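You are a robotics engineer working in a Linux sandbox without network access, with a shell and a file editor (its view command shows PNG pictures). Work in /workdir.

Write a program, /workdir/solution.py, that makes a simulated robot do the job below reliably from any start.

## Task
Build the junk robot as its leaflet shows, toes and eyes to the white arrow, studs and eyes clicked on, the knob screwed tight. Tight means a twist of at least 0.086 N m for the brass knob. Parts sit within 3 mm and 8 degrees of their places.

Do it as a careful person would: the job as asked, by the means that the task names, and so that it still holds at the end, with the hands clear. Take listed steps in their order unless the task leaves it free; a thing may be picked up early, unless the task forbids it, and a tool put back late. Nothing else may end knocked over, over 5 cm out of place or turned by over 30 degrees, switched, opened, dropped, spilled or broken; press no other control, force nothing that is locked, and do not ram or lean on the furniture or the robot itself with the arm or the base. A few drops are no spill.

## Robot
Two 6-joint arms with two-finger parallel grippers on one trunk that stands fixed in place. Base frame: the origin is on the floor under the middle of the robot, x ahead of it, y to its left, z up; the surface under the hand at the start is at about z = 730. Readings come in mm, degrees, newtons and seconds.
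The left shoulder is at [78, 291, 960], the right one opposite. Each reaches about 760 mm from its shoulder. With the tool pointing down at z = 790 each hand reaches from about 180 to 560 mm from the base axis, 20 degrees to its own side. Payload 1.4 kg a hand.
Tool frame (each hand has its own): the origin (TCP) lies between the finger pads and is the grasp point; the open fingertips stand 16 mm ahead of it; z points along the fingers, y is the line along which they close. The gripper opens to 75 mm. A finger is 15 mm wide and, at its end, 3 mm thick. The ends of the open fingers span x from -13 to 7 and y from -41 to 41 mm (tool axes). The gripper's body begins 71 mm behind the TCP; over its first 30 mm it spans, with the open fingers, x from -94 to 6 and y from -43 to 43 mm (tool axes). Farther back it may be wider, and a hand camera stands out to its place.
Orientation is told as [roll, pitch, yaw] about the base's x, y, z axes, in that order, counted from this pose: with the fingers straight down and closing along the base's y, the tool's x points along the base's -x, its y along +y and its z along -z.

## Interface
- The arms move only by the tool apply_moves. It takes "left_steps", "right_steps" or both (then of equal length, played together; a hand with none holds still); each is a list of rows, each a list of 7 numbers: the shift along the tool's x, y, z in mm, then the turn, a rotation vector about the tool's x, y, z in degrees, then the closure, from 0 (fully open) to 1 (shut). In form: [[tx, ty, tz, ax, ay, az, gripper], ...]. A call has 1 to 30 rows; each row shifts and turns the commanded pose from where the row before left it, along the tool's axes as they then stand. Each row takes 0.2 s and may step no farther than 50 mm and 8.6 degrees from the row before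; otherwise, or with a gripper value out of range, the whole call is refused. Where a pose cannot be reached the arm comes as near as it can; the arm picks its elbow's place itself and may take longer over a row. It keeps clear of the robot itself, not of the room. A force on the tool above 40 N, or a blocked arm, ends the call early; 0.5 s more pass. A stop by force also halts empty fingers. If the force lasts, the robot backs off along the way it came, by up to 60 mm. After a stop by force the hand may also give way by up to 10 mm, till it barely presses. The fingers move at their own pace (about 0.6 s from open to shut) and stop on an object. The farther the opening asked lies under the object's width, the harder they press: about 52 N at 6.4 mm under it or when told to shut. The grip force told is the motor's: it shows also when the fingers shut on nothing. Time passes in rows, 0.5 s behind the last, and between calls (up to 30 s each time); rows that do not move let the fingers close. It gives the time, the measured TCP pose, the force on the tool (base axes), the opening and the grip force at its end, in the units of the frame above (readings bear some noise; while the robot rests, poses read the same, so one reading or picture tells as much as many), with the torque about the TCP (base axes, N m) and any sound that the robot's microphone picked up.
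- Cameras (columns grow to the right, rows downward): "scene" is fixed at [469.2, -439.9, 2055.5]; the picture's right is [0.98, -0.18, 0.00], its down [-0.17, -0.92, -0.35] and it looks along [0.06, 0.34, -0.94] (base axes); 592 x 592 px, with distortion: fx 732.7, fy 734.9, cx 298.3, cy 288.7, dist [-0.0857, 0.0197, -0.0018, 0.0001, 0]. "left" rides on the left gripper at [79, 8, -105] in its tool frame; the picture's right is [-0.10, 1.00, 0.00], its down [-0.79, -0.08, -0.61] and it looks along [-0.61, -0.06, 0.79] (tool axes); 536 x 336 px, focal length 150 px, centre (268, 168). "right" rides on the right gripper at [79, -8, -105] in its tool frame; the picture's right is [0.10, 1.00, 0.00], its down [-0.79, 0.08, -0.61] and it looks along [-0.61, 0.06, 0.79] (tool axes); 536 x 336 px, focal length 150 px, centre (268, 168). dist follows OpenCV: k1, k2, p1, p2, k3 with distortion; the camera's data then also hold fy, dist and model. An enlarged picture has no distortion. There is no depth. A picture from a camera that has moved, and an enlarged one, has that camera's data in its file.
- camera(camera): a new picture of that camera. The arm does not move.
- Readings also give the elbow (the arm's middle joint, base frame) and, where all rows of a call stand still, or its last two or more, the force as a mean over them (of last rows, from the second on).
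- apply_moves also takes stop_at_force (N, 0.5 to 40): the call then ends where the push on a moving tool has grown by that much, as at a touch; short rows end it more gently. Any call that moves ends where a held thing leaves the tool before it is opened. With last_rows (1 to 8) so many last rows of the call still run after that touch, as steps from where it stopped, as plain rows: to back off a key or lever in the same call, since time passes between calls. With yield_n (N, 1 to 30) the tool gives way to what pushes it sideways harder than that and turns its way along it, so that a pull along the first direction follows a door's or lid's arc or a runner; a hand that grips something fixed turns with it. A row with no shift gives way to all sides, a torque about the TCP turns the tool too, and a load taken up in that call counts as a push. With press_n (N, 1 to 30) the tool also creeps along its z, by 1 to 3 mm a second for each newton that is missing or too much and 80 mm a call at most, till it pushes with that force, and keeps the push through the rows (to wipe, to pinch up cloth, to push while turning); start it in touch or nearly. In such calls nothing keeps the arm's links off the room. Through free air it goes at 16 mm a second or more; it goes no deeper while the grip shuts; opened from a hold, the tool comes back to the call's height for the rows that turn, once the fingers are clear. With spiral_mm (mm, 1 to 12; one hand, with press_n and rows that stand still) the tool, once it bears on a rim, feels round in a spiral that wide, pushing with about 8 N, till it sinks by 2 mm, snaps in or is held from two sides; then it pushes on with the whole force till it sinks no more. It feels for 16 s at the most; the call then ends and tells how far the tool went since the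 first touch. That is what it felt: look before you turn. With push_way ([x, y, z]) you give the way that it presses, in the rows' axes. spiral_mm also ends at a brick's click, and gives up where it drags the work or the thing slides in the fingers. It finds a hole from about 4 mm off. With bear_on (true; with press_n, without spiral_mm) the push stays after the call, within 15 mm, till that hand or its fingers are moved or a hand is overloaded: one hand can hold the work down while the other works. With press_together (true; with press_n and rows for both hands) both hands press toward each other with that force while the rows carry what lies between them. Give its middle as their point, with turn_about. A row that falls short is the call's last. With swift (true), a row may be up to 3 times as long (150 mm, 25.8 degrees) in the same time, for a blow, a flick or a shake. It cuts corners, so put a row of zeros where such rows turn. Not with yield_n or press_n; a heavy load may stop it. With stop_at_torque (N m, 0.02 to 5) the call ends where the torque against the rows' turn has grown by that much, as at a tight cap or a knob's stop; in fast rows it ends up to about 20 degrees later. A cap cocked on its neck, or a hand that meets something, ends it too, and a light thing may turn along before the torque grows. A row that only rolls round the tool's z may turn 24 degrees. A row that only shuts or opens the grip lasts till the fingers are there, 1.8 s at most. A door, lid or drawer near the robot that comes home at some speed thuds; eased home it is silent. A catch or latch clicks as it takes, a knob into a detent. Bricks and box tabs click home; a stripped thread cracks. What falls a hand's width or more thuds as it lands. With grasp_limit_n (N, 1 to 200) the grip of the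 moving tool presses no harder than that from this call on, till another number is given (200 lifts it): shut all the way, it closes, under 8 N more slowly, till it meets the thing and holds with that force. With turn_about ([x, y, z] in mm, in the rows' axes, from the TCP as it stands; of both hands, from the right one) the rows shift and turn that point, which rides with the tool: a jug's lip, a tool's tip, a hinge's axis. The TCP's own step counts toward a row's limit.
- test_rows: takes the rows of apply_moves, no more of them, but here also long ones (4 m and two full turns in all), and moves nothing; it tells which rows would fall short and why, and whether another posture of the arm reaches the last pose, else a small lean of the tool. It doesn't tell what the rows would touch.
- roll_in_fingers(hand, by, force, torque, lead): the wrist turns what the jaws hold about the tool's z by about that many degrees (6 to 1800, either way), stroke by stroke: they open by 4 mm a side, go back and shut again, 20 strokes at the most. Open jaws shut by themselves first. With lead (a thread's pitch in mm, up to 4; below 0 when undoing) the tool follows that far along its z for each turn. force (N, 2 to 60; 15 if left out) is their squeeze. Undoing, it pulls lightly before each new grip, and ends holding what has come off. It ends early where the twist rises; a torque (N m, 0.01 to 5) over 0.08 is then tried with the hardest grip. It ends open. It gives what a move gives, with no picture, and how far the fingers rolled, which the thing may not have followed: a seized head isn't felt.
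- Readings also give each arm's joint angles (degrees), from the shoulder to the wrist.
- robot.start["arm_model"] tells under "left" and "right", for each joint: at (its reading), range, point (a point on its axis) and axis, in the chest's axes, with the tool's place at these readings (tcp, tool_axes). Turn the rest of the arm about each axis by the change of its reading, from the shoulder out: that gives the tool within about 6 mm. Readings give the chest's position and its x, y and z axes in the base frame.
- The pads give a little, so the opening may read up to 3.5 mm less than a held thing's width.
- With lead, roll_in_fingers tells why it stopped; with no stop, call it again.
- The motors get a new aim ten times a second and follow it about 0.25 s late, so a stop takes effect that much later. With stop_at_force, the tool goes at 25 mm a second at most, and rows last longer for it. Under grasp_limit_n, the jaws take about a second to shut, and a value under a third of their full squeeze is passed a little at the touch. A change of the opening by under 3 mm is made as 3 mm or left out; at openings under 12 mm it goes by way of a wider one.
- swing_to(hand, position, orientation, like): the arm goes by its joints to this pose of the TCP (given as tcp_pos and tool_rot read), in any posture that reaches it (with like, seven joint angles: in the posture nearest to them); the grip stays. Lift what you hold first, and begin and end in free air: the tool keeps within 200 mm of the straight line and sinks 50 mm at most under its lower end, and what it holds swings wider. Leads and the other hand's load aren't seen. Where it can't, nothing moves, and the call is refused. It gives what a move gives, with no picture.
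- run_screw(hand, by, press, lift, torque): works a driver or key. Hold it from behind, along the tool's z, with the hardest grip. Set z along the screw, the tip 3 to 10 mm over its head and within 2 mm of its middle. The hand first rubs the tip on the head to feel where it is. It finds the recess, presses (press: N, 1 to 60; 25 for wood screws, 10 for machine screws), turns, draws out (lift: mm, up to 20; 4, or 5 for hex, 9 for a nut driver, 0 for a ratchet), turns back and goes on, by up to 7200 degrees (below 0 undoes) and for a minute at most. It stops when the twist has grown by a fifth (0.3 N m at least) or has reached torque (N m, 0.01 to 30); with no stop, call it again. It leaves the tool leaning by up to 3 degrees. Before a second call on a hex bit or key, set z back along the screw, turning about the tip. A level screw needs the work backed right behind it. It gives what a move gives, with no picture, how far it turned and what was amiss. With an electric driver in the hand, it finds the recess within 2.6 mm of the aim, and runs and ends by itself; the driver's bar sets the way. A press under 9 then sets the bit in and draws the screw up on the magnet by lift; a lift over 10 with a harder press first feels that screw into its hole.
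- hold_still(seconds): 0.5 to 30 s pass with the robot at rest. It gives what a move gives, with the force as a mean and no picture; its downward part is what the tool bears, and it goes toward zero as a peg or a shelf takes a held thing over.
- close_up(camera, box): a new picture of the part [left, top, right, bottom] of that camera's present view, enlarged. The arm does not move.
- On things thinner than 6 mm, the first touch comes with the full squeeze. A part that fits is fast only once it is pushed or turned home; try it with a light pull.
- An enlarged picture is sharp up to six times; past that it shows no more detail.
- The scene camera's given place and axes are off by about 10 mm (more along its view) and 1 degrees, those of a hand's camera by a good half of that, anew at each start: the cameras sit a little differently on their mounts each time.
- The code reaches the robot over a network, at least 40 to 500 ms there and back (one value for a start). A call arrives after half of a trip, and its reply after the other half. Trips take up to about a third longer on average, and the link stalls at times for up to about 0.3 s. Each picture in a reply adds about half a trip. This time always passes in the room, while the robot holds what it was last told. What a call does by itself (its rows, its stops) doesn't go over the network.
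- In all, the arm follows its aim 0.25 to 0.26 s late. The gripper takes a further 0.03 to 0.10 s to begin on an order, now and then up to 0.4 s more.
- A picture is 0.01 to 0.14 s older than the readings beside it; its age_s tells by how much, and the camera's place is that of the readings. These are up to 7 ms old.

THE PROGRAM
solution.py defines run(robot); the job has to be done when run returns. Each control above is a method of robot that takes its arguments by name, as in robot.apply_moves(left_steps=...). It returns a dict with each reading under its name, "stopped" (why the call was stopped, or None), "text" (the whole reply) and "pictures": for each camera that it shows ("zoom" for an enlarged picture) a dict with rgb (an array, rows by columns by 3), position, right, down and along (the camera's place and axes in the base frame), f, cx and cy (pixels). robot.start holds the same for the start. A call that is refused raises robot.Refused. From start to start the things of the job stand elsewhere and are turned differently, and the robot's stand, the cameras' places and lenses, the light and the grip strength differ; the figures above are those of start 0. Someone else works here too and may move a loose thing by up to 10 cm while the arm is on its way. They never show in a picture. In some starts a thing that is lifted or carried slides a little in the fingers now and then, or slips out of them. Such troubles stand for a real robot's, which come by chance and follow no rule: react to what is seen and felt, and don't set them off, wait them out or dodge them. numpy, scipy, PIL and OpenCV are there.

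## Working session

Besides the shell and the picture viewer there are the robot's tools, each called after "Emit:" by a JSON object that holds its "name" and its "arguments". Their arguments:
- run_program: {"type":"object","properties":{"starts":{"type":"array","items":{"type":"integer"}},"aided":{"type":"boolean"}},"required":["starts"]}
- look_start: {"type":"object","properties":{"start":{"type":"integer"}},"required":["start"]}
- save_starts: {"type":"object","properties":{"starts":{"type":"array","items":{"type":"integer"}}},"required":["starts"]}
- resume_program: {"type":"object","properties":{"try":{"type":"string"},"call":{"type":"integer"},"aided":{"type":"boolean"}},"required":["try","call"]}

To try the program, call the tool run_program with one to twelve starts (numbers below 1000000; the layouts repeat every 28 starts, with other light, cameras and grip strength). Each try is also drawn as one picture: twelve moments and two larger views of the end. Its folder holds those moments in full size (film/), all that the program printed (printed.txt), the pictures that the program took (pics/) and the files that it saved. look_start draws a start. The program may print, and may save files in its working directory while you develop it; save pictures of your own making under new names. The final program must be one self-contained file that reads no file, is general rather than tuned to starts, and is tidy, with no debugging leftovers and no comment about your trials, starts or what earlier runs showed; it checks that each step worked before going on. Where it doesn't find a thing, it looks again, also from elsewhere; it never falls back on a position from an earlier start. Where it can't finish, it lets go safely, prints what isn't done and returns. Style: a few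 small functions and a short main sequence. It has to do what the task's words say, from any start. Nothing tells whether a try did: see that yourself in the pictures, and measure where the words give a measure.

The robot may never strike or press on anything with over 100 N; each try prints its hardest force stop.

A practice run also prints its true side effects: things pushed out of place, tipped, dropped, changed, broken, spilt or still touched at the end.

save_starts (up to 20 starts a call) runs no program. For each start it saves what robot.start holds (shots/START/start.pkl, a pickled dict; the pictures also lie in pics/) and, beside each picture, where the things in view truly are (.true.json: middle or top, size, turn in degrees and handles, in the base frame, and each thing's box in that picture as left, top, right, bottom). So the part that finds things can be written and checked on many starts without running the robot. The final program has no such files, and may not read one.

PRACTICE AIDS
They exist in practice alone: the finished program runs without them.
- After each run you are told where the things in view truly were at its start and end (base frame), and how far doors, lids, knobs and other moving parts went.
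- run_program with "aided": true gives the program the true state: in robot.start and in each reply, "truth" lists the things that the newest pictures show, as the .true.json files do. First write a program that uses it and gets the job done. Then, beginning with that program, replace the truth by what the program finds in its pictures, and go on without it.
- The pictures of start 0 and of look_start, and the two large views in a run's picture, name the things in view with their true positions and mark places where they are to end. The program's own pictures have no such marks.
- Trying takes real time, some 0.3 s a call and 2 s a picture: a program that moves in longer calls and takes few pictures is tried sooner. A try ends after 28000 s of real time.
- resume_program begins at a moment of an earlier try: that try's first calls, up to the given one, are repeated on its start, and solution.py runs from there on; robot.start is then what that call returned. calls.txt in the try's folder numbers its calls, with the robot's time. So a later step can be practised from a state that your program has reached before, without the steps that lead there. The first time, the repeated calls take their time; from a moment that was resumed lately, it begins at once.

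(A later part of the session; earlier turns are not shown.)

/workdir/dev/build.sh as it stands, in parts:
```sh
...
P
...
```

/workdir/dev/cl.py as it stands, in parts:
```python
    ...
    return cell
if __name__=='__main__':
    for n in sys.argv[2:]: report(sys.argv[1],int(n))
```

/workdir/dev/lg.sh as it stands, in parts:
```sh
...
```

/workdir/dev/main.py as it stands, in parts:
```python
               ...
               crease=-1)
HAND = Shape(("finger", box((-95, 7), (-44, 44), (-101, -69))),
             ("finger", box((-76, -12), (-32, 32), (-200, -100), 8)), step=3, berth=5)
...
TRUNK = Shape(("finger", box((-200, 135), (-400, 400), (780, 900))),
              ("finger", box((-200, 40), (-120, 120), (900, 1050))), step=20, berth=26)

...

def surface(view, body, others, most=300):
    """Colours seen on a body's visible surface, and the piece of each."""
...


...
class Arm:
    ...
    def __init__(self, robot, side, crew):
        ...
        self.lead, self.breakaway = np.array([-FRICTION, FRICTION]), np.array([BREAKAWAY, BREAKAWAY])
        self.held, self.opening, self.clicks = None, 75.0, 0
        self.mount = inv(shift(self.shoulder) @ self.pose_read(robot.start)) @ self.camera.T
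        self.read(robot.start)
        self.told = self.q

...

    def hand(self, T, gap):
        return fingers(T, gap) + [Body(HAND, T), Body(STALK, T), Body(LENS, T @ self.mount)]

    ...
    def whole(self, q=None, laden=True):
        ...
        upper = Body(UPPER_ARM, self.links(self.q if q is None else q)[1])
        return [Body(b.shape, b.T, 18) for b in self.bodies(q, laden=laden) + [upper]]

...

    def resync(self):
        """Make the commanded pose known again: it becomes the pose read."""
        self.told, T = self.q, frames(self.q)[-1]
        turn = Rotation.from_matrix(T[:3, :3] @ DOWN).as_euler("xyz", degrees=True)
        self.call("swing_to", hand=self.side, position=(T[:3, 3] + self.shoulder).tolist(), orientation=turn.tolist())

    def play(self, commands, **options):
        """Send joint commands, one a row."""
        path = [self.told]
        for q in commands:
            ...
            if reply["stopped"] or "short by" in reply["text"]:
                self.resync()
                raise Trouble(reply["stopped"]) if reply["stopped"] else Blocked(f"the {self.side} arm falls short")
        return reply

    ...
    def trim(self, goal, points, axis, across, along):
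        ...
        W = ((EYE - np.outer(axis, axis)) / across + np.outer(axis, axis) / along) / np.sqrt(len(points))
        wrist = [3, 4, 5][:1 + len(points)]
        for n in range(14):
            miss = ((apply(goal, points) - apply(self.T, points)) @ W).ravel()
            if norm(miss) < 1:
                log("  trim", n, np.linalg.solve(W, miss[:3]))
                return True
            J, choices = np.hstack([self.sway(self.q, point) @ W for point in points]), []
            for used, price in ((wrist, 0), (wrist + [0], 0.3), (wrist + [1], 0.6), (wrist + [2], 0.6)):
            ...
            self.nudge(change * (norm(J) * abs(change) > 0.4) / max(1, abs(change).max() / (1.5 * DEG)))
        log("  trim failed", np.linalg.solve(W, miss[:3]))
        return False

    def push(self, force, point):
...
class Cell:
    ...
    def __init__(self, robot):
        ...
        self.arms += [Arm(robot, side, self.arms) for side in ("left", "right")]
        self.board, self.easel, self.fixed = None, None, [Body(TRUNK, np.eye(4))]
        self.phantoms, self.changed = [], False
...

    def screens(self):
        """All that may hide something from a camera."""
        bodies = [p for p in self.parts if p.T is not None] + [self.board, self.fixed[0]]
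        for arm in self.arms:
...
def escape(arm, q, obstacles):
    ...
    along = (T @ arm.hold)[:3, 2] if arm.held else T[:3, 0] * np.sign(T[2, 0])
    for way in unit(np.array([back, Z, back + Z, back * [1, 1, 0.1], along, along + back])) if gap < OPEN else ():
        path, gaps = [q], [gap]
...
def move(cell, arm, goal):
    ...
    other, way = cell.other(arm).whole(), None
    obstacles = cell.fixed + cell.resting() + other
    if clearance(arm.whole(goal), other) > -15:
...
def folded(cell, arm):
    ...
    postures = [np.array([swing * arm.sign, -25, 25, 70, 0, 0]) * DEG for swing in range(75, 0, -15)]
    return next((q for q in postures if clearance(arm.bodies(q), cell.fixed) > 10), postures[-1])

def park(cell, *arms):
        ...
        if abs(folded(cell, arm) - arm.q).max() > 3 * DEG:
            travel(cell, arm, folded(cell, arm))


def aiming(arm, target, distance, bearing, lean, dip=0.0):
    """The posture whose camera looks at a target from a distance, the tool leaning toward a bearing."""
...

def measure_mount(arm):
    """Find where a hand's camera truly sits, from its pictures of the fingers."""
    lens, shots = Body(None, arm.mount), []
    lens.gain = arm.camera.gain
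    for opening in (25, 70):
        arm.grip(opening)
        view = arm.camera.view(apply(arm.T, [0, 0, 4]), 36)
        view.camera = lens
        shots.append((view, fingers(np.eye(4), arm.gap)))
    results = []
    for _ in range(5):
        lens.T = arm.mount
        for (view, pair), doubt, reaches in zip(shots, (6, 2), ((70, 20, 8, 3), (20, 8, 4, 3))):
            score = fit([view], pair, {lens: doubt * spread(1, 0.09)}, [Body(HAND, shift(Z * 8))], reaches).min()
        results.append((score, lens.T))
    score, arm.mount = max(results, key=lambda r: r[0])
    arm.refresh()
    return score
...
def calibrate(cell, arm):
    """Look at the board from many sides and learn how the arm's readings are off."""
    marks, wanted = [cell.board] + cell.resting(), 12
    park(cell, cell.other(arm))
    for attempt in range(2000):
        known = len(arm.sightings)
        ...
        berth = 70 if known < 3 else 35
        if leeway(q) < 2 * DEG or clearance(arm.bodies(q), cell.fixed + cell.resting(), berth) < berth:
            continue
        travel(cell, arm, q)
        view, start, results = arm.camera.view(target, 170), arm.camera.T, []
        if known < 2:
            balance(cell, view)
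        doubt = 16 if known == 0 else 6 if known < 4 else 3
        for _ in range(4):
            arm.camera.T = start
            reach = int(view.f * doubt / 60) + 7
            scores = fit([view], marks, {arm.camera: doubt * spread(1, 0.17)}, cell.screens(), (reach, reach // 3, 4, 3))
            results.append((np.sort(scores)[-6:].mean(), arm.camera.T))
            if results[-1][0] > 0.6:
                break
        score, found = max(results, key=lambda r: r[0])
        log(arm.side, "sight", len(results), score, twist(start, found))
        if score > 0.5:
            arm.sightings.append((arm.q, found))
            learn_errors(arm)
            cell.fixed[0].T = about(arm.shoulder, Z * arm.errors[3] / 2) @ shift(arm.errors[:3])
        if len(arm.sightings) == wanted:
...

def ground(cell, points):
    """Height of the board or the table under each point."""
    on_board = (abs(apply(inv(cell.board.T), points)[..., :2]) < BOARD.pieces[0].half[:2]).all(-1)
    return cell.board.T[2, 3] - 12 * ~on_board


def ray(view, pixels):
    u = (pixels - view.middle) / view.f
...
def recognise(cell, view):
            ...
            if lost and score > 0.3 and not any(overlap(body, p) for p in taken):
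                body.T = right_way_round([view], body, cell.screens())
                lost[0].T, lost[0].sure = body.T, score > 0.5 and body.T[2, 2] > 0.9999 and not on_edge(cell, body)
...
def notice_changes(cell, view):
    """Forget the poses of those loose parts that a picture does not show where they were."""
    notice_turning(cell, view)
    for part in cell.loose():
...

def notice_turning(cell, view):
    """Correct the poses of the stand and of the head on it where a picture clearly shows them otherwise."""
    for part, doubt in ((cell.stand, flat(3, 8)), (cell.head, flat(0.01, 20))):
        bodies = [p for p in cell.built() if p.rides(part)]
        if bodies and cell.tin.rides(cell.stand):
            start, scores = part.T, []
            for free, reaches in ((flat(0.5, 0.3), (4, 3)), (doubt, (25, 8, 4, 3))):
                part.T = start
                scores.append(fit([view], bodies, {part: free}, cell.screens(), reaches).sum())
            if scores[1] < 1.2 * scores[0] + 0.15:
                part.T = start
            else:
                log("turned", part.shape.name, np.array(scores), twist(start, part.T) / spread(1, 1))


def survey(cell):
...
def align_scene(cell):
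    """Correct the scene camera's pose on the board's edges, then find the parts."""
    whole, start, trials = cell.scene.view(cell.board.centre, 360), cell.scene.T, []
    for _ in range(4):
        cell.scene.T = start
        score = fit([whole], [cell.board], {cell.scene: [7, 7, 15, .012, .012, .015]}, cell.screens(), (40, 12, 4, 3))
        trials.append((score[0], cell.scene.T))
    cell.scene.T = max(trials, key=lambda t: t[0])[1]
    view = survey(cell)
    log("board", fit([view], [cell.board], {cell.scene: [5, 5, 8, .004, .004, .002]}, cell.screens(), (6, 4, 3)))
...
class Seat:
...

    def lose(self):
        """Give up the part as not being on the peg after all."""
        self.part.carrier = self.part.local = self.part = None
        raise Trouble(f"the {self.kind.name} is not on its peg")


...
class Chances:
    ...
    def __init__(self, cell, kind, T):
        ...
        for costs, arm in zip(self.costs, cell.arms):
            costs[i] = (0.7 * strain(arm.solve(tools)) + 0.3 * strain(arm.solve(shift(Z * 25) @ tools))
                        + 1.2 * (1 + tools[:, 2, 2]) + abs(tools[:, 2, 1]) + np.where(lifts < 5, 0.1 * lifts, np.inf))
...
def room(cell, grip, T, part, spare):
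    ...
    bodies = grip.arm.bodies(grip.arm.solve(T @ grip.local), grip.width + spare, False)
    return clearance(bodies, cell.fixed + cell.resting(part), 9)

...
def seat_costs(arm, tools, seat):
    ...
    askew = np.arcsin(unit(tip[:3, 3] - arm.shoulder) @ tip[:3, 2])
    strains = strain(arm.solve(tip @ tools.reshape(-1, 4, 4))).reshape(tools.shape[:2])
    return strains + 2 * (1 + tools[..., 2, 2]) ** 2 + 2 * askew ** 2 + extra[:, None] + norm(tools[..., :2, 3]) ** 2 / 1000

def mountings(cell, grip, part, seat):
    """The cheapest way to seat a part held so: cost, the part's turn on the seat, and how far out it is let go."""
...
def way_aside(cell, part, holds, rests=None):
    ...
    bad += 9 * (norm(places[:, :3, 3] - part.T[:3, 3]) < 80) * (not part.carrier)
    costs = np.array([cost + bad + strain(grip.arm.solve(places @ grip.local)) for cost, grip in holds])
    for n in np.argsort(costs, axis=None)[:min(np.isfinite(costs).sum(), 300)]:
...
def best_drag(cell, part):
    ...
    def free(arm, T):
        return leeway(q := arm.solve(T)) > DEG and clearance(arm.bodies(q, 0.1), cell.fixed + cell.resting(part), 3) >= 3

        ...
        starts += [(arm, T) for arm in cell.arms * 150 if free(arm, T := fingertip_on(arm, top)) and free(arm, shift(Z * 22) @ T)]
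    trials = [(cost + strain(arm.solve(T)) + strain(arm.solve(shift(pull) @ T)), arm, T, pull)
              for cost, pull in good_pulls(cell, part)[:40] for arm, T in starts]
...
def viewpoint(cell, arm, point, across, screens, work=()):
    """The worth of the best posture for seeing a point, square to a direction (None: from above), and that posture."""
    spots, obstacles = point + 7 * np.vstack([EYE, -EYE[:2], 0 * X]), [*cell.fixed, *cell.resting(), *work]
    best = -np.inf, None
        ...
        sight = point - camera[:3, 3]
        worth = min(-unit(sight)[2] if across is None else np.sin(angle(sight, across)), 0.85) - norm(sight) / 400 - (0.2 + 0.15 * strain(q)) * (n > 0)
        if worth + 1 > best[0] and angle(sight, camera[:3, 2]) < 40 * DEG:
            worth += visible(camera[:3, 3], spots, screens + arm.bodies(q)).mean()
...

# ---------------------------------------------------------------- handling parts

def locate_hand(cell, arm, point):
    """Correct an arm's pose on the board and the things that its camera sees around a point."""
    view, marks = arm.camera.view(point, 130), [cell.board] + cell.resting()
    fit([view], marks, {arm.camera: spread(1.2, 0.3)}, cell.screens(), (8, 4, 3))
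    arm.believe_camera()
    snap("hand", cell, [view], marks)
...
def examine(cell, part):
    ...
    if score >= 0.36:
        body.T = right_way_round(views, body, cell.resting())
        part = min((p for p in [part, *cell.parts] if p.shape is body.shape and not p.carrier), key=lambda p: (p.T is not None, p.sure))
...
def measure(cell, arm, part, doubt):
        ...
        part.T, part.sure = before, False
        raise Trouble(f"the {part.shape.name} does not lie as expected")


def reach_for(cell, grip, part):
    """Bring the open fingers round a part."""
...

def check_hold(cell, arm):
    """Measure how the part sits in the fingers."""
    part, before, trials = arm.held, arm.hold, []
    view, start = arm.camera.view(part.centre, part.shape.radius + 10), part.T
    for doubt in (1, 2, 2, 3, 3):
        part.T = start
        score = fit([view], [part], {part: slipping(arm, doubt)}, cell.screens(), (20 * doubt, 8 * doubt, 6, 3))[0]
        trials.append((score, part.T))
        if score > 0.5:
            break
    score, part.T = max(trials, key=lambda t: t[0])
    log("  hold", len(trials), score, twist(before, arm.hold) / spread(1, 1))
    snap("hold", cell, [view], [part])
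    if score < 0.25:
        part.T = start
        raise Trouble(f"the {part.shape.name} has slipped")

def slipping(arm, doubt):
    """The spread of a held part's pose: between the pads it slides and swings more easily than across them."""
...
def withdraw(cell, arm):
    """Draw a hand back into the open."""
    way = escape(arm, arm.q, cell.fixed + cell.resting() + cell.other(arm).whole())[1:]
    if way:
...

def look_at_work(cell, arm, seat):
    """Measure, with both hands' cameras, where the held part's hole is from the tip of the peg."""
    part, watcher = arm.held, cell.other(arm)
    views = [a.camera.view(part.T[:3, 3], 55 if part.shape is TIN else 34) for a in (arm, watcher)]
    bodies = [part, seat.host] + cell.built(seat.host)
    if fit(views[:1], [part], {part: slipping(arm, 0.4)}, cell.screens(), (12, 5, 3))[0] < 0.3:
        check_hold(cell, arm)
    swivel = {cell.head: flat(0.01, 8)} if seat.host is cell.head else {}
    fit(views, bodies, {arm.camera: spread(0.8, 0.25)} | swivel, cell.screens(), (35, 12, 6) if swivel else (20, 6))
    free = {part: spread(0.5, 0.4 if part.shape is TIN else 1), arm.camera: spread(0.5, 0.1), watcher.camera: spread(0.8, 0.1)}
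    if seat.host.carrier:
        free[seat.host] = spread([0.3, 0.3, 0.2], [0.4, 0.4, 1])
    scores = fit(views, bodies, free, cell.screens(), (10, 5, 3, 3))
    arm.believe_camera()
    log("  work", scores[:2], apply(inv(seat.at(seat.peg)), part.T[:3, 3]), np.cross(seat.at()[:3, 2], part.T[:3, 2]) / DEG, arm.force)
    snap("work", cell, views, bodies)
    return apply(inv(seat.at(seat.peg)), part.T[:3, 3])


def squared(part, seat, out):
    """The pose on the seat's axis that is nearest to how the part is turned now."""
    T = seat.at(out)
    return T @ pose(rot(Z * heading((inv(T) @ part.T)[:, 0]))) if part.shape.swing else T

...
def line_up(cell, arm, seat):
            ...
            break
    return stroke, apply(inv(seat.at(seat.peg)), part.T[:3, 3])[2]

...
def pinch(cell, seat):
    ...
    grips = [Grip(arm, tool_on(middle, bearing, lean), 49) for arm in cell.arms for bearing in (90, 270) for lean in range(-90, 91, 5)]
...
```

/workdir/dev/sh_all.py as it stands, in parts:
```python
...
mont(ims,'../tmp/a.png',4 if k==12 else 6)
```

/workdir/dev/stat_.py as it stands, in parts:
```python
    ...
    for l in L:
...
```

```bash
cd /workdir/dev; cat > e_.py <<'EOF'
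from ed import *
# hand body, trunk
rep('box((-95, 7), (-44, 44), (-101, -69))','box((-95, 7), (-44, 44), (-101, -63))')
rep('[Body(HAND, shift(Z * 8))]','[Body(HAND, shift(Z * 2))]')
rep('step=20, berth=26)','step=20, berth=31)')
rep('''        self.held, self.opening, self.clicks = None, 75.0, 0
''','''        self.held, self.opening, self.clicks = None, 75.0, 0
        self.trunk, self.berth, self.mishaps, self.astray = Body(TRUNK, np.eye(4)), 18, [], True
''')
rep('[Body(b.shape, b.T, 18) for b in','[Body(b.shape, b.T, self.berth) for b in')
func('resync','''
    def resync(self):
        """Make the commanded pose known again: it becomes the pose read."""
        self.told, self.astray, T = self.q, True, frames(self.q)[-1]
        turn = Rotation.from_matrix(T[:3, :3] @ DOWN).as_euler("xyz", degrees=True)
        with suppress(Trouble):
            self.call("swing_to", hand=self.side, position=(T[:3, 3] + self.shoulder).tolist(), orientation=turn.tolist())
            self.astray = False
''',True)
rep('''                self.resync()
                raise''','''                self.trunk.berth += 4 * ("robot's body" in reply["text"])
                for arm in self.crew:
                    arm.berth += 4 * ("other arm" in reply["text"])
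                self.resync()
                raise''')
rep('''    def hand(self, T, gap):''','''    def strain(self, T):
        """How unwelcome the posture for a tool pose is: near the joints' limits, or near one in which a step failed."""
        q = self.solve(T)
        spare, luck = leeway(q), sum(np.exp(-(norm(q - mishap) / 0.5) ** 2) for mishap in self.mishaps)
        cost = np.exp(-abs(spare) / (6 * DEG)) + 0.15 * q[..., 4] ** 2 + 0.045 * q[..., 5] ** 2 + 0.7 * luck
        return np.where(spare < 0, np.inf, cost)

    def hand(self, T, gap):''')
func('strain','')
rep('''(0.7 * strain(arm.solve(tools)) + 0.3 * strain(arm.solve(shift(Z * 25) @ tools))''','''(0.7 * arm.strain(tools) + 0.3 * arm.strain(shift(Z * 25) @ tools)''')
rep('strain(arm.solve(tip @ tools.reshape(-1, 4, 4)))','arm.strain(tip @ tools.reshape(-1, 4, 4))')
rep('strain(grip.arm.solve(places @ grip.local))','grip.arm.strain(places @ grip.local)')
rep('strain(arm.solve(T)) + strain(arm.solve(shift(pull) @ T))','arm.strain(T) + arm.strain(shift(pull) @ T)')
rep('strain(grip.arm.solve(shift(Z * 25) @ head.T @ grip.local))','grip.arm.strain(shift(Z * 25) @ head.T @ grip.local)')
rep('''        worth = min(-unit(sight)[2] if across is None else np.sin(angle(sight, across)), 0.85) - norm(sight) / 400 - (0.2 + 0.15 * strain(q)) * (n > 0)
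''','''        square = -unit(sight)[2] if across is None else np.sin(angle(sight, across))
        worth = min(square, 0.85) - norm(sight) / 400 - (0.2 + 0.15 * arm.strain(arm.tool(q)) if n else 0)
''')
rep('self.board, self.easel, self.fixed = None, None, [Body(TRUNK, np.eye(4))]','self.board, self.easel, self.fixed = None, None, []')
rep('''    def screens(self):''','''    def obstacles(self, arm, *but):
        return [arm.trunk] + self.fixed + self.resting(*but)

    def screens(self):''')
rep('[self.board, self.fixed[0]]','[self.board, self.arms[0].trunk]')
rep('obstacles = cell.fixed + cell.resting() + other','obstacles = cell.obstacles(arm) + other')
rep('clearance(arm.bodies(q), cell.fixed) > 10','clearance(arm.bodies(q), [arm.trunk] + cell.fixed) > 10')
rep('clearance(arm.bodies(q), cell.fixed + cell.resting(), berth)','clearance(arm.bodies(q), cell.obstacles(arm), berth)')
rep('cell.fixed[0].T = about(','arm.trunk.T = about(')
rep('clearance(bodies, cell.fixed + cell.resting(part), 9)','clearance(bodies, cell.obstacles(grip.arm, part), 9)')
rep('cell.fixed + cell.resting(part), 3) >= 3','cell.obstacles(arm, part), 3) >= 3')
rep('[*cell.fixed, *cell.resting(), *work]','[*cell.obstacles(arm), *work]')
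rep('cell.fixed + cell.resting() + cell.other(arm).whole()','cell.obstacles(arm) + cell.other(arm).whole()')
rep('''    for way in unit(np.array([back, Z, back + Z, back * [1, 1, 0.1], along, along + back])) if gap < OPEN else ():''',
'''    ways = [back, Z, back + Z, back * [1, 1, 0.1], along, along + back] + [X, X + Z] * int(clearance(arm.bodies(q), [arm.trunk]) < 10)
    for way in unit(np.array(ways)) if gap < OPEN else ():''')
rep('''            travel(cell, arm, folded(cell, arm))
''','''            travel(cell, arm, folded(cell, arm))
        if arm.astray:
            arm.resync()
''')
# trim
rep('''        wrist = [3, 4, 5][:1 + len(points)]
        for n in range(14):
            miss = ((apply(goal, points) - apply(self.T, points)) @ W).ravel()
            if norm(miss) < 1:
                log("  trim", n, np.linalg.solve(W, miss[:3]))
                return True
''','''        wrist, misses = [3, 4, 5][:1 + len(points)], []
        for n in range(14):
            miss = ((apply(goal, points) - apply(self.T, points)) @ W).ravel()
            misses.append(norm(miss))
            if misses[-1] < 1 or n > np.argmin(misses) + 5 or leeway(self.q) < -2.5 * DEG:
                break
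''')
rep('''        log("  trim failed", np.linalg.solve(W, miss[:3]))
        return False
''','''        log("  trim" if misses[-1] < 1 else "  trim failed", n, np.linalg.solve(W, miss[:3]))
''')
# ground
func('ground','''
def ground(cell, points):
    """Height of the table, the board or the stand's foot under each point."""
    on_board = (abs(apply(inv(cell.board.T), points)[..., :2]) < BOARD.pieces[0].half[:2]).all(-1)
    on_stand = cell.stand.T is not None and norm((points - cell.stand.T[:3, 3])[..., :2]) < 56
    return cell.board.T[2, 3] - 12 * ~on_board + 16 * on_stand
''')
EOF
python3 e_.py; ./build.sh; grep -n "\.trim(" src/*.py | cut -c1-110; cat t_flip.py | head -30; cat why.py
```

```text
src/9b_skill.py:131:    arm.trim(part.T @ grip.local, [Z * 12], Z, 1.2, 0.9)
src/9b_skill.py:219:    arm.trim(shift(Z * 7) @ start, [Z * 16], Z, 1.5, 6)
src/9c_seat.py:58:        arm.trim(arm.tool(goal), apply(arm.hold, holes), way, 0.35 + 0.2 * (n > 0), 4)
src/9c_seat.py:87:        arm.trim(seat.at() @ inv(arm.hold), apply(arm.hold, [20 * X, -20 * X]), Z, 0.8, 100)
src/9c_seat.py:144:        arm.trim(knob.T @ grip.local, [Z * 12], Z, 2, 2.5)
from lab import *
import re
out=[];main.log=lambda *a:out.append(str(a[1].round().astype(int)))
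for kind,i in ((TIN,6),(HEAD,13),(STAND,0)):
  for s in (0,1,2,3,4,5,8,9):
    run=f'029_start{s}';L=open(f'/workdir/runs/{run}/log.txt').read();out.append(f'| s{s}')
    if i:
        n=int(re.search(r'take %s.*?#(\d+) +sees'%kind.name,L,re.S)[1]);cell,views=state(run,n);part=next(p for p in cell.parts if p.shape is kind)
        fit(views,[part],{part:spread(2,2)},cell.screens(),(20,6,3));right_way_round(views,part,cell.screens())
        n=int(re.search(r'==== seat %d .*?#(\d+) +work'%i,L,re.S)[1]);cell,views=state(run,n-3,n-2);part=next(a.held for a in cell.arms if a.held)
    else:
        n=int(re.search(r'#(\d+) +work',L,re.S)[1]);cell,views=state(run,n-3,n-2);part=cell.stand
    for v in views: v.camera=copy(v.camera);fit([v],[part],{v.camera:spread(1.5,.3)},cell.screens(),(20,6,3))
    right_way_round(views,part,cell.screens())
  print(kind.name,' '.join(' '.join(out).split()));out.clear()
from t_plan import *
from collections import Counter
def nm(b): return SHAPES.get(id(b.shape))
def worst(A,B): return min(((clearance([a],[b],30),nm(a),nm(b)) for a in A for b in B))
def why(cell,part):
    c=Counter()
    for cost,g in Chances(cell,part.shape,part.T).ranked():
        w=worst(g.arm.bodies(g.arm.solve(part.T@g.local),g.width+12,False),cell.fixed+cell.resting(part));c[(g.arm.side[0],int(g.width))+(w[1:] if w[0]<1 else ('ok',))]+=1
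    print(c)
```

```bash
cd /workdir/dev; cat > e_.py <<'EOF'
from ed import *
rep('''def surface(view, body, others, most=300):''','''def keep_best(bodies, attempt, variants, enough=np.inf):
    """Try variants of a fit, each from the bodies' present poses, until one scores enough. Returns the best score."""
    def put(poses):
        for body, local in zip(bodies, poses):
            body.local = local

    start, results = [body.local for body in bodies], []
    for variant in variants:
        put(start)
        results.append((attempt(variant), [body.local for body in bodies]))
        if results[-1][0] > enough:
            break
    score, best = max(results, key=lambda r: r[0])
    put(best)
    return score


def surface(view, body, others, most=300):''')
func('measure_mount','''
def measure_mount(arm):
    """Find where a hand's camera truly sits, from its pictures of the fingers."""
    def attempt(_):
        return [fit([view], pair, {lens: doubt * spread(1, 0.09)}, [Body(HAND, shift(Z * 2))], reaches).min()
                for (view, pair), doubt, reaches in zip(shots, (6, 2), ((70, 20, 8, 3), (20, 8, 4, 3)))][-1]

    lens, shots = Body(None, arm.mount), []
    lens.gain = arm.camera.gain
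    for opening in (25, 70):
        arm.grip(opening)
        shots.append((arm.camera.view(apply(arm.T, [0, 0, 4]), 36), fingers(np.eye(4), arm.gap)))
        shots[-1][0].camera = lens
    keep_best([lens], attempt, range(5))
    arm.mount = lens.T
    arm.refresh()
''')
rep('''        view, start, results = arm.camera.view(target, 170), arm.camera.T, []
        if known < 2:
            balance(cell, view)
        doubt = 16 if known == 0 else 6 if known < 4 else 3
        for _ in range(4):
            arm.camera.T = start
            reach = int(view.f * doubt / 60) + 7
            scores = fit([view], marks, {arm.camera: doubt * spread(1, 0.17)}, cell.screens(), (reach, reach // 3, 4, 3))
            results.append((np.sort(scores)[-6:].mean(), arm.camera.T))
            if results[-1][0] > 0.6:
                break
        score, found = max(results, key=lambda r: r[0])
        log(arm.side, "sight", len(results), score, twist(start, found))
        if score > 0.5:
            arm.sightings.append((arm.q, found))
''','''        view = arm.camera.view(target, 170)
        if known < 2:
            balance(cell, view)
        if keep_best([arm.camera], sighting, [16 if known == 0 else 6 if known < 4 else 3] * 4, 0.6) > 0.5:
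            arm.sightings.append((arm.q, arm.camera.T))
''')
rep('''    marks, wanted = [cell.board] + cell.resting(), 12
    park(cell, cell.other(arm))
    for attempt in range(2000):''','''    def sighting(doubt):
        reach, free = int(view.f * doubt / 60) + 7, {arm.camera: doubt * spread(1, 0.17)}
        return np.sort(fit([view], marks, free, cell.screens(), (reach, reach // 3, 4, 3)))[-6:].mean()

    marks, wanted = [cell.board] + cell.resting(), 12
    park(cell, cell.other(arm))
    for _ in range(2000):''')
rep('''    whole, start, trials = cell.scene.view(cell.board.centre, 360), cell.scene.T, []
    for _ in range(4):
        cell.scene.T = start
        score = fit([whole], [cell.board], {cell.scene: [7, 7, 15, .012, .012, .015]}, cell.screens(), (40, 12, 4, 3))
        trials.append((score[0], cell.scene.T))
    cell.scene.T = max(trials, key=lambda t: t[0])[1]
''','''    whole, free = cell.scene.view(cell.board.centre, 360), {cell.scene: [7, 7, 15, .012, .012, .015]}
    keep_best([cell.scene], lambda _: fit([whole], [cell.board], free, cell.screens(), (40, 12, 4, 3))[0], range(4))
''')
func('check_hold','''
def check_hold(cell, arm):
    """Measure how the part sits in the fingers."""
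    def attempt(doubt):
        return fit([view], [part], {part: slipping(arm, doubt)}, cell.screens(), (20 * doubt, 8 * doubt, 6, 3))[0]

    part, before = arm.held, arm.held.local
    view = arm.camera.view(part.centre, part.shape.radius + 10)
    score = keep_best([part], attempt, (1, 2, 2, 3, 3), 0.5)
    log("  hold", score, twist(arm.mount @ before, arm.hold) / spread(1, 1))
    snap("hold", cell, [view], [part])
    if score < 0.25 or arm.gap < 2:
        part.local = before
        raise Trouble(f"the {part.shape.name} has slipped")
''')
func('notice_turning','''
def notice_turning(cell, view):
    """Correct the poses of the stand and of the head on it where a picture clearly shows them otherwise."""
    def attempt(turn):
        if turn is None:
            return 1.2 * fit([view], bodies, {part: flat(0.5 * bool(slide) + 0.01, 0.3)}, cell.screens(), (4, 3)).sum() + 0.15
        part.T = part.T @ pose(rot(Z * turn * DEG))
        return fit([view], bodies, {part: flat(slide + 0.01, 10)}, cell.screens(), (25, 8, 4, 3)).sum() - abs(turn) / 500

    for part, slide, turns in ((cell.stand, 3, [None, 0]), (cell.head, 0, [None, 0, -25, 25, -50, 50])):
        bodies, start = [p for p in cell.built() if p.rides(part)], part.T
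        if bodies and cell.tin.rides(cell.stand):
            keep_best([part], attempt, turns, 0.75 * len(bodies))
            log("turned", part.shape.name, twist(start, part.T) / spread(1, 1)) if norm(twist(start, part.T) / spread(1, 1)) > 2 else 0
''')
func('right_way_round','''
def turn_right_way(views, body, screens):
    """Give a body half a turn if its marks clearly show on another side. Returns whether they do."""
    def evidence(T):
        marks, others = Body(kind.marks, T), [Body(kind, T)] + [b for b in screens if b is not body]
        colours, piece = map(np.concatenate, zip(*[surface(view, marks, others) for view in views]))
        red, blue, light = tints(colours)
        tint = (-0.35 * blue, blue, light + 0.2) if kind is TIN else (red, blue, light)  # its peg mirrors the teal
        return (likeness(tint, kind.marks.colours[piece].T) - 0.35).sum()

    kind = body.shape
    poses = [kind.flipped(body.T, axis) for axis in [0 * X, Z] + [X, Y] * (kind is HEAD)]
    scores = [evidence(T) + 5 * (T is poses[0]) for T in poses] if kind.marks else [0]
    log("  marks", np.array(scores)) if kind.marks else 0
    body.T = poses[np.argmax(scores)]
    return np.argmax(scores) > 0
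''')
rep('body.T = right_way_round([view], body, cell.screens())','turn_right_way([view], body, cell.screens())')
rep('body.T = right_way_round(views, body, cell.resting())','turn_right_way(views, body, cell.resting())')
rep('''        raise Trouble(f"the {part.shape.name} does not lie as expected")
''','''        raise Trouble(f"the {part.shape.name} does not lie as expected")
    if part in cell.loose() and turn_right_way([view], part, cell.screens()):
        raise Trouble(f"the {part.shape.name} lies the other way round")
''')
rep('''    fit([view], marks, {arm.camera: spread(1.2, 0.3)}, cell.screens(), (8, 4, 3))
''','''    play = {part: doubt for part, doubt in ((cell.stand, flat(0.5, 1)), (cell.head, flat(0.01, 3))) if part in cell.built()}
    fit([view], marks, {arm.camera: spread(1.2, 0.3)} | play, cell.screens(), (8, 4, 3))
''')
rep('''"""Correct an arm's pose on the board and the things that its camera sees around a point."""''','''"""Correct an arm's pose, and that of the work, on what its camera sees around a point."""''')
func('look_at_work','''
def look_at_work(cell, arm, seat):
    """Measure, with both hands' cameras, where the held part's hole is from the tip of the peg."""
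    def attempt(depth):
        part.T = shift(depth * unit(part.T[:3, 3] - arm.camera.T[:3, 3])) @ part.T
        scores = fit(views, bodies, free, cell.screens(), (10, 5, 3, 3))
        return 0.7 * scores[0] + 0.3 * scores[1] - 0.03 * bool(depth)

    part, watcher = arm.held, cell.other(arm)
    views = [a.camera.view(part.T[:3, 3], 55 if part.shape is TIN else 34) for a in (arm, watcher)]
    bodies = [part, seat.host] + cell.built(seat.host)
    if fit(views[:1], [part], {part: slipping(arm, 0.4)}, cell.screens(), (12, 5, 3))[0] < 0.3:
        check_hold(cell, arm)
    swivel = {cell.head: flat(0.01, 8)} if seat.host is cell.head else {}
    fit(views, bodies, {arm.camera: spread(0.8, 0.25)} | swivel, cell.screens(), (35, 12, 6) if swivel else (20, 6))
    free = {part: spread(0.5, 0.4 if part.shape is TIN else 1), arm.camera: spread(0.5, 0.1),
            watcher.camera: spread(0.8, 0.1), cell.head if swivel else cell.stand: flat(0.01, 0.7)}
    score = keep_best(list(free), attempt, (0, -3.5, 3.5, -7, 7), 0.55)
    arm.believe_camera()
    log("  work", score, seat.from_tip(part), np.cross(seat.at()[:3, 2], part.T[:3, 2]) / DEG, arm.force)
    snap("work", cell, views, bodies)
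    return seat.from_tip(part)
''')
rep('''    def lose(self):
        """Give up the part as not being on the peg after all."""
        self.part.carrier = self.part.local = self.part = None
        raise Trouble(f"the {self.kind.name} is not on its peg")
''','''    def from_tip(self, part):
        """Where a part's hole is, seen from the tip of the peg."""
        return apply(inv(self.at(self.peg)), part.T[:3, 3])
''')
rep('return stroke, apply(inv(seat.at(seat.peg)), part.T[:3, 3])[2]','return stroke, seat.from_tip(part)[2]')
EOF
python3 e_.py; ./build.sh
cat > t_work.py <<'EOF'
"""replay look_at_work on stored pictures"""
from lab import *
import re
out=[];main.log=lambda *a:out.append(a);main.snap=lambda *a:None
def upgrade(cell):
    if len(cell.fixed)==5:
        t=cell.fixed.pop(0)
        for a in cell.arms: a.trunk,a.berth,a.mishaps,a.astray=t,18,[],False
def replay(run,n,i):
    cell,views=state(run,n-1,n);upgrade(cell);seat=leaflet(cell)[i];arm=next(a for a in cell.arms if a.held)
    for v in views: v.camera.view=lambda *a,v=v:v
    look_at_work(cell,arm,seat);return cell,views,arm
if __name__=='__main__':
  for s in sys.argv[1].split(','):
    run=f'029_start{s}';i=None;k=0
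    for l in open(f'/workdir/runs/{run}/log.txt'):
        if m:=re.search(r'==== seat (\d+)',l): i=int(m[1])
        if ' mounting ' in l: k=0
        if (m:=re.match(r'#(\d+) +work (\[.*?\]) (\[.*?\])',l)) and i in eval(sys.argv[2]):
            k+=1
            if k!=2: continue
            try: t=time.process_time();replay(run,int(m[1]),i)
            except Exception as e: print(s,i,m[1],'ERR',repr(e)[:60]);continue
            old=np.array(m[3][1:-1].split(),float);print(s,i,m[1],m[2],round(out[-1][1],2),(out[-1][2]-old).round(1),'%.1fs'%(time.process_time()-t))
EOF
timeout 500 python3 t_work.py 0 "range(19)" > ../tmp/a.txt & timeout 500 python3 t_work.py 1,8 "(10,11)" > ../tmp/b.txt; wait; cat ../tmp/a.txt ../tmp/b.txt
```

```text
SHADOW notice_turning {'slide'}
0 0 129 [0.6 0.7] 0.63 [-0.  -0.1 -0. ] 0.1s
0 1 211 [0.59 0.6 ] 0.6 [-0.  0. -0.] 0.1s
0 2 283 [0.51 0.73] 0.57 [-0.  0.  0.] 0.1s
0 3 321 [0.52 0.66] 0.56 [ 0.  -0.1  0. ] 0.1s
0 4 371 [0.51 0.77] 0.58 [0. 0. 0.] 0.1s
0 5 425 [0.66 0.73] 0.68 [-0. -0.  0.] 0.1s
0 6 586 [0.7  0.74] 0.67 [-0.1  0.1  0.1] 0.2s
0 7 628 [0.62 0.66] 0.63 [-0.   0.   0.1] 0.1s
0 8 666 [0.69 0.74] 0.7 [ 0. -0. -0.] 0.1s
0 9 739 [0.55 0.71] 0.59 [0. 0. 0.] 0.3s
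0 10 785 [0.52 0.68] 0.6 [0.1 0.1 0. ] 0.3s
0 11 891 [0.51 0.75] 0.65 [0.  0.1 0.1] 0.2s
0 12 955 [0.54 0.62] 0.57 [-0. -0.  0.] 0.1s
0 12 1053 [0.47 0.6 ] 0.51 [ 0.  0. -0.] 0.4s
0 13 1099 [0.69 0.69] 0.67 [-0.1 -0.   0. ] 0.1s
0 14 1168 [0.6 0.7] 0.63 [-0.1 -0.  -0.1] 0.4s
0 15 1248 [0.62 0.65] 0.63 [ 0. -0.  0.] 0.5s
0 16 1301 [0.66 0.58] 0.63 [-0.1  0.  -0.1] 0.1s
0 17 1412 [0.66 0.51] 0.62 [0. 0. 0.] 0.1s
0 18 1511 [0.59 0.4 ] 0.53 [-0.   0.1 -0. ] 0.5s
1 10 2884 [0.63 0.71] 0.65 [ 0.  -0.1 -0.1] 0.2s
1 11 2957 [0.3  0.72] 0.58 [ 6.7  0.  -2.9] 0.1s
8 10 3206 [0.29 0.62] 0.59 [-7.1 -2.4 -3. ] 0.3s
8 10 3350 [0.27 0.58] 0.37 [-0.  -0.2  0.1] 0.6s
8 10 3482 [0.59 0.63] 0.59 [-0.  0. -0.] 0.2s
8 11 3594 [0.64 0.72] 0.65 [-0.1 -0.2 -0.3] 0.2s
```

```bash
cd /workdir/dev; sed -i '/^def notice_turning/,/^def survey/ s/\bslide\b/play/g' src/8_find.py; ./build.sh; cat > t_.py <<'EOF'
from t_work import *
ims=[]
for run,n,i in (('029_start8',3350,10),('029_start8',3269,10)):
    cell,views,arm=replay(run,n,i);print(out[-1][:3],angle(inv(arm.hold)[:3,2],-Z)/DEG,inv(arm.hold)[:3,3])
    ims.append(np.hstack([draw(v,[arm.held,cell.tin],cell.screens()) for v in views]))
Image.fromarray(np.vstack(ims)).save('../tmp/a.png')
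EOF
python3 t_.py; ./lg.sh 029_start8 3300 3352 | cut -c1-120
```

```text
('  work', np.float64(0.37795310754448286), array([-0.29, -1.31, 15.47])) 25.2237387108598 [ 0.73  1.06 24.73]
('  work', np.float64(0.5795336121352681), array([-8.36, -5.69, 11.81])) 37.610295682031634 [ 2.42 -6.11 17.27]
#3310 turned iron stand [1.11 2.51] [-1.1 -4.3 0. -0. -0. -0.34]
#3310 best turn 0.48 0.0
#3310 plan 1.52
#3310 take spring arm left lean -30.0 [395.36 291.32 748.1]
#3315 sees 0.4 0.47 [1.09 -1.62 -0. 0. -0. 0.39]
#3317 sees 0.38 0.52 [-0.25 -0.28 -0. -0. 0. -0.26]
#3332 trim failed [-0.05 -1.68 -0.38]
#3333 gap 16.6 17.4 [-0.4 -0.4 0.3]
#3335 hold 5 0.44 [-0.08 -0.71 1.66 2.47 0.5 1.04]
#3335 mounting 0.55 0.0
#3343 hold 5 0.35 [-1.98 -0.7 4.68 -0.72 7.71 1.44]
#3347 work [0.27 0.6] [5.44 -3.06 11.97] [5.42 -1.38 -0.24] [-0.6 0.4 -0.3]
#3350 work [0.27 0.58] [-0.18 -1.11 15.36] [-0.27 0.07 -0.4] [-0.3 0.7 -0.3]
#3351 trim 1 [-0.47 -1.48 -0.11]
```

View /workdir/tmp/a.png

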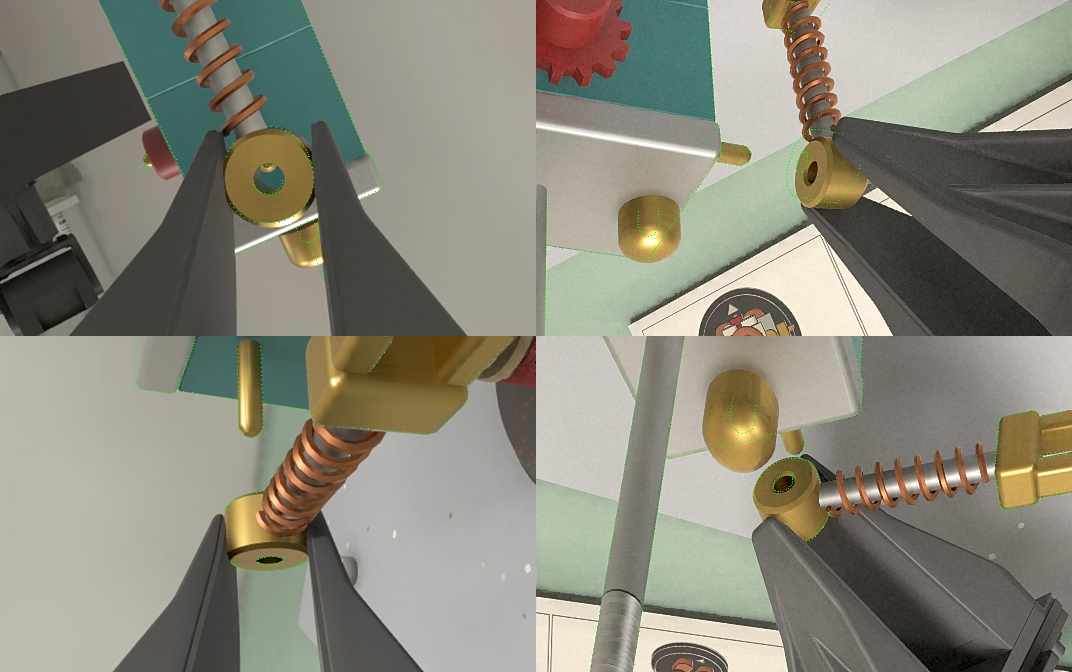

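```bash
cd /workdir/dev; cat > e_.py <<'EOF'
from ed import *
rep('''    def attempt(depth):
        part.T = shift(depth * unit(part.T[:3, 3] - arm.camera.T[:3, 3])) @ part.T
        scores = fit(views, bodies, free, cell.screens(), (10, 5, 3, 3))
        return 0.7 * scores[0] + 0.3 * scores[1] - 0.03 * bool(depth)
''','''    def attempt(swing):
        if swing:
            part.T = about(apply(arm.T, 11 * Z), arm.T[:3, 1] * swing * DEG) @ part.T
            fit(views, [part], {part: slipping(arm, 2)}, cell.screens(), (40, 14, 6))
        scores = fit(views, bodies, free, cell.screens(), (10, 5, 3, 3))
        return 0.7 * scores[0] + 0.3 * scores[1] - 0.03 * bool(swing)
''')
rep('(0, -3.5, 3.5, -7, 7), 0.55)','(0, -4, 4, -14, 14), 0.52)')
func('check_hold','''
def check_hold(cell, arm):
    """Measure how the part sits in the fingers."""
    def attempt(swing):
        doubt = 2 if swing else 1
        part.T = about(apply(arm.T, 11 * Z), arm.T[:3, 1] * swing * DEG) @ part.T
        score = fit([view], [part], {part: slipping(arm, doubt)}, cell.screens(), (20 * doubt, 8 * doubt, 6, 3))[0]
        return score - abs(swing) / 500

    part, before = arm.held, arm.held.local
    view = arm.camera.view(part.centre, part.shape.radius + 10)
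    score = keep_best([part], attempt, (0, -3, 3, -12, 12, -24, 24), 0.5)
    log("  hold", score, twist(arm.mount @ before, arm.hold) / spread(1, 1))
    snap("hold", cell, [view], [part])
    if score < 0.25 or arm.gap < 2:
        part.local = before
        raise Trouble(f"the {part.shape.name} has slipped")
''')
EOF
python3 e_.py; ./build.sh; python3 t_.py; cat > t_hold.py <<'EOF'
from t_work import *
for s in sys.argv[1].split(','):
    run=f'029_start{s}';seen=set()
    for l in open(f'/workdir/runs/{run}/log.txt'):
        if m:=re.search(r'==== seat (\d+)',l): i=int(m[1])
        if (m:=re.match(r'#(\d+) +hold (\d) ([\d.]+) (\[.*\])',l)) and m[2]=='5' and (i,) not in seen:
            seen.add((i,))
            cell,views=state(run,int(m[1]));upgrade(cell);arm=next(a for a in cell.arms if a.held);arm.camera.view=lambda *a:views[0]
            try: check_hold(cell,arm)
            except Trouble: pass
            print(s,i,m[1],arm.held.shape.name,m[3],m[4],round(out[-1][1],2),out[-1][2].round(1))
EOF
timeout 500 python3 t_hold.py 0,1,2,3 > ../tmp/a.txt & timeout 500 python3 t_hold.py 4,5,8,9 > ../tmp/b.txt; wait; cat ../tmp/a.txt ../tmp/b.txt | tr -s ' '
```

```text
('  work', np.float64(0.501780637106134), array([-1.49,  0.11, 18.65])) 30.361371108789207 [ 1.4   2.13 21.21]
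('  work', np.float64(0.41366152377303866), array([-8.65, -7.37, 10.89])) 39.12273848343833 [ 4.99 -7.78 18.99]
0 2 267 red reel 0.49 [-0.43 -0.1 0.37 0.5 -0.2 0.92] 0.49 [-0.5 -0.1 0.4 0.3 -0.2 0.5]
0 3 312 red reel 0.48 [-0.04 -0.02 0.04 -0.25 0.07 -0.84] 0.46 [ 0.2 -0.1 -0.1 0.1 0.6 -0.5]
0 4 351 china bead 0.39 [-1.78 -0.23 1.68 0.14 -4.1 -0.15] 0.39 [-1.6 -0.2 1.4 0.1 -4. -0.1]
0 10 821 spring arm 0.0 [-0. 0. -0. 0. -0. 0.] 0.0 [-0. 0. -0. 0. -0. 0.]
0 18 1444 brass knob 0.47 [-0. 0.06 -0.02 -0.93 -0.27 -0.6 ] 0.46 [-0.1 0. 0.1 1.6 -0.3 2.2]
1 2 280 red reel 0.4 [-1.31 0.14 -0.24 -0.31 -0.43 0.33] 0.4 [-1.3 0.1 -0.3 -0.3 -0.4 0. ]
1 3 328 red reel 0.5 [ 0.06 -0.15 0.3 0.24 -0.02 0.95] 0.49 [-0.1 -0.2 0.4 0.1 -0.1 -0.9]
1 4 376 china bead 0.49 [-0.34 0.01 0.62 -0.22 -0.9 -0.08] 0.49 [-0.3 0. 0.6 -0.2 -0.9 -0.1]
1 6 495 spring arm 0.45 [-0.35 0.52 -0.23 -0.81 0.35 0.38] 0.58 [-0.6 0.4 0.1 -0. 0.3 -0.7]
1 10 2837 spring arm 0.48 [ 2.26 -0.01 -1.56 0.76 4.28 0.93] 0.65 [ 0.2 -0.3 0.5 1.1 0.6 0.9]
1 11 3018 spring arm 0.5 [-1.64 0.74 2.75 -4.67 1.77 3.24] 0.64 [-3.3 0.5 5.1 -1.6 -1.2 -0.3]
1 14 3365 eye 0.24 [-0.61 -0.3 2.02 -1.99 7.86 1.8 ] 0.41 [-2.6 -0.4 2.5 0.5 -1.7 -0.5]
1 15 3486 eye 0.43 [-1.5 0.35 1.03 4.45 0.7 -2.35] 0.42 [-1.3 0.4 0.8 5. 0. 0.3]
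2 3 314 red reel 0.4 [-0.36 -0.07 -0.07 -0.16 0.27 0.09] 0.41 [-0.4 -0. 0. -0.1 0.1 0.1]
2 4 360 china bead 0.46 [-1.05 0.07 1.64 -0.51 1.43 -0.27] 0.45 [-0.9 0.1 1.5 -0.4 1.4 -0.2]
2 5 416 china bead 0.47 [-0.98 0.02 1.12 -1.63 0.66 -0.72] 0.47 [-0.5 0.1 0.4 -0.3 -1. 0.1]
2 8 997 shoulder stud 0.28 [ 0.3 0.06 -0.27 0.37 1.08 -0.15] 0.32 [ 1.5 0.4 -1.1 -1.3 9.7 0.3]
2 10 1143 spring arm 0.49 [-0.12 -0.07 0.04 1.17 0.8 1.36] 0.47 [-0.5 -0.1 0.5 0. 1.7 0.7]
2 15 1628 eye 0.42 [-1.4 0.08 1.36 -0.57 1.17 0.34] 0.42 [-1.4 0.1 1.4 -0.5 1.3 0.4]
3 1 224 copper shoe 0.46 [ 0.08 0.37 0.56 4.82 -0.35 4.3 ] 0.53 [ 1.7 0.3 -1.9 6.2 0.6 6.1]
3 2 268 red reel 0.49 [-0.18 -0.11 0.13 0.04 -0.31 0.54] 0.49 [-0.2 -0.1 0.1 -0.1 -0.4 0.2]
3 6 497 eye 0.33 [-0.67 -0.25 3.12 -1.61 5.34 1.42] 0.48 [-0.8 -0.4 1.2 0.5 -0.6 -0.7]
3 10 1053 spring arm 0.47 [ 0.47 -0.1 0.26 -3.55 0.98 -0.29] 0.68 [ 0.6 0. 0.2 0.5 0.4 -0.1]
3 18 1920 brass knob 0.47 [-0.29 -0.27 -0.19 0.5 -1.41 -0.28] 0.47 [-0.3 -0.3 -0.2 0.6 -1.5 -0.2]
4 2 350 red reel 0.48 [-0.21 0.02 0.22 -0.12 -0.12 -0.59] 0.47 [-0.2 0. 0.2 -0.1 -0.2 -0.4]
4 3 398 red reel 0.49 [-0. 0.01 -0.04 0.06 -0.04 0.1 ] 0.5 [ 0.1 0. -0.1 0.1 -0. 0.4]
4 6 593 tea tin 0.45 [-0.39 -0.04 0.06 2.45 3.85 1.04] 0.54 [-1.1 0.6 -0.2 -0.2 0.4 0.4]
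4 9 1008 red cog 0.5 [ 0.02 -0.05 0.03 -0.11 -0.21 0.1 ] 0.51 [ 0. -0. 0.1 -0.1 -0.2 0.1]
4 14 1916 eye 0.32 [-3.22 0.34 2.06 -0.34 0.68 1.58] 0.31 [-3.2 0.3 2. -0.4 0.8 1.6]
5 4 381 china bead 0.49 [-1.63 0.24 1.87 -0.08 -1.16 -0.02] 0.49 [-0.3 0.1 0.2 -0.1 -0.6 0.2]
5 6 502 eye 0.48 [-0.29 -0.06 0.89 -0.74 -0.56 -0. ] 0.48 [-0.3 -0.1 0.9 -0.7 -0.7 0. ]
5 8 1166 blue bead 0.47 [-0.44 -0.63 1.8 1.14 0.29 -0.22] 0.47 [-0.5 -0.6 1.8 1.2 0.2 -0.2]
5 14 2250 eye 0.47 [-0.84 -0.18 1.23 0.32 0.03 -0.14] 0.47 [-0.8 -0.2 1.2 0.4 0. -0.1]
5 15 2314 eye 0.44 [-0.09 -0.53 1.36 0.35 0.28 0.22] 0.44 [-0.1 -0.5 1.4 0.4 0.3 0.2]
5 18 4372 brass knob 0.43 [ 0.16 0.19 -0.4 -5. 0.57 -5.7 ] 0.41 [-0. 0.1 -0. -1.9 1.3 0.2]
8 3 358 red reel 0.5 [-0.22 -0.04 0.21 0.85 -0.15 1.86] 0.47 [-0.1 -0. 0.2 0.2 1.3 0.8]
8 5 444 china bead 0.18 [-2.05 2.23 2.19 -1.73 -0.4 2.83] 0.17 [ -0. 1.6 -1.6 -4.6 -12. 6.6]
8 6 608 brass knob 0.49 [-0.63 -0.02 1.09 0.82 -0.16 -0.38] 0.48 [-0.4 0. 0.5 -0.1 -0.9 0.1]
8 10 3335 spring arm 0.44 [-0.08 -0.71 1.66 2.47 0.5 1.04] 0.66 [-0.5 -0.6 2.5 1.3 1.5 1. ]
9 2 295 red reel 0.48 [-0.91 -0.06 0.51 -0.04 -0.41 0.03] 0.47 [-0.8 -0.1 0.4 0.1 -0.4 0.1]
9 4 400 china bead 0.46 [-1.01 0.06 1.9 -0.43 1.37 1.39] 0.45 [-0.8 0. 1.6 -0.2 1.5 0.1]
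9 8 818 shoulder stud 0.48 [ 0.06 -0.02 -0.15 -0.48 -0.48 0.1 ] 0.48 [ 0.1 -0. -0.2 -0.5 -0.5 0.1]
9 9 2695 red cog 0.48 [ 0.29 -0.12 -1.66 -0.9 -0.25 -0.97] 0.46 [ 0.3 -0.1 -1.7 -0.8 -0.2 -0.9]
9 10 2961 spring arm 0.37 [ 1.59 -0.2 1.22 -1.02 -1.8 -2.29] 0.46 [ -0.1 -0.3 0.1 -2.5 -19.2 -2.3]
9 11 4101 blue bead 0.47 [-0.56 0.04 0.93 -0.14 0.37 -0.13] 0.48 [-0.6 0. 0.9 -0.1 0.4 -0.1]
```

```bash
cd /workdir/dev; cat > e_.py <<'EOF'
from ed import *
rep('''    def attempt(swing):
        if swing:
            part.T = about(apply(arm.T, 11 * Z), arm.T[:3, 1] * swing * DEG) @ part.T
            fit(views, [part], {part: slipping(arm, 2)}, cell.screens(), (40, 14, 6))
        scores = fit(views, bodies, free, cell.screens(), (10, 5, 3, 3))
        return 0.7 * scores[0] + 0.3 * scores[1] - 0.03 * bool(swing)
''','''    def attempt(slip):
        if slip:
            part.T = slipped(arm, *slip)
            fit(views, [part], {part: slipping(arm, 1.3)}, cell.screens(), (24, 10, 5))
        scores = fit(views, bodies, free, cell.screens(), (10, 5, 3, 3))
        return 0.7 * scores[0] + 0.3 * scores[1] - 0.03 * bool(slip)
''')
rep('(0, -4, 4, -14, 14), 0.52)','SLIPS, 0.52)')
rep('''    def attempt(swing):
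        doubt = 2 if swing else 1
        part.T = about(apply(arm.T, 11 * Z), arm.T[:3, 1] * swing * DEG) @ part.T
        score = fit([view], [part], {part: slipping(arm, doubt)}, cell.screens(), (20 * doubt, 8 * doubt, 6, 3))[0]
        return score - abs(swing) / 500
''','''    def attempt(slip):
        part.T, doubt = slipped(arm, *slip), 2 if slip else 1
        score = fit([view], [part], {part: slipping(arm, doubt)}, cell.screens(), (20 * doubt, 8 * doubt, 6, 3))[0]
        return score - norm(np.array(slip)) / 400
''')
rep('(0, -3, 3, -12, 12, -24, 24), 0.5)','SLIPS, 0.5)')
rep('''def slipping(arm, doubt):''','''def slipped(arm, depth=0, swing=0):
    """The held part's pose had it moved as the hand's own camera hardly shows: along its sight, or round between the pads."""
    T = about(apply(arm.T, 11 * Z), arm.T[:3, 1] * swing * DEG) @ arm.held.T
    return shift(depth * unit(T[:3, 3] - arm.camera.T[:3, 3])) @ T


def slipping(arm, doubt):''')
rep('''handling parts

''','''handling parts

SLIPS = [(), (-3, 0), (3, 0), (-7, 0), (7, 0), (0, -12), (0, 12), (0, -24), (0, 24)]


''')
EOF
python3 e_.py; ./build.sh; cat > t_.py <<'EOF'
from t_work import *
for run,n,i in (('029_start8',3350,10),('029_start8',3269,10),('029_start8',3206,10),('029_start1',2945,11)):
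    for k in range(3):
        cell,views,arm=replay(run,n,i);print(round(out[-1][1],2),out[-1][2].round(1),end=' ')
    print()
EOF
python3 t_.py
```

```text
0.5 [-1.4  0.1 18.6] 0.52 [-1.   0.6 18.5] 0.52 [-1.1  0.6 18.6] 
0.56 [-8.4 -5.7 12.3] 0.56 [-8.4 -5.7 12.3] 0.56 [-8.4 -5.8 12.3] 
0.59 [-12.9  -3.3  15.3] 0.59 [-12.9  -3.3  15.3] 0.51 [-13.   -4.2  15.9] 
0.54 [ 2.9 -2.3 14.7] 0.54 [ 2.9 -2.2 14.7] 0.54 [ 2.9 -2.2 14.7] 
```

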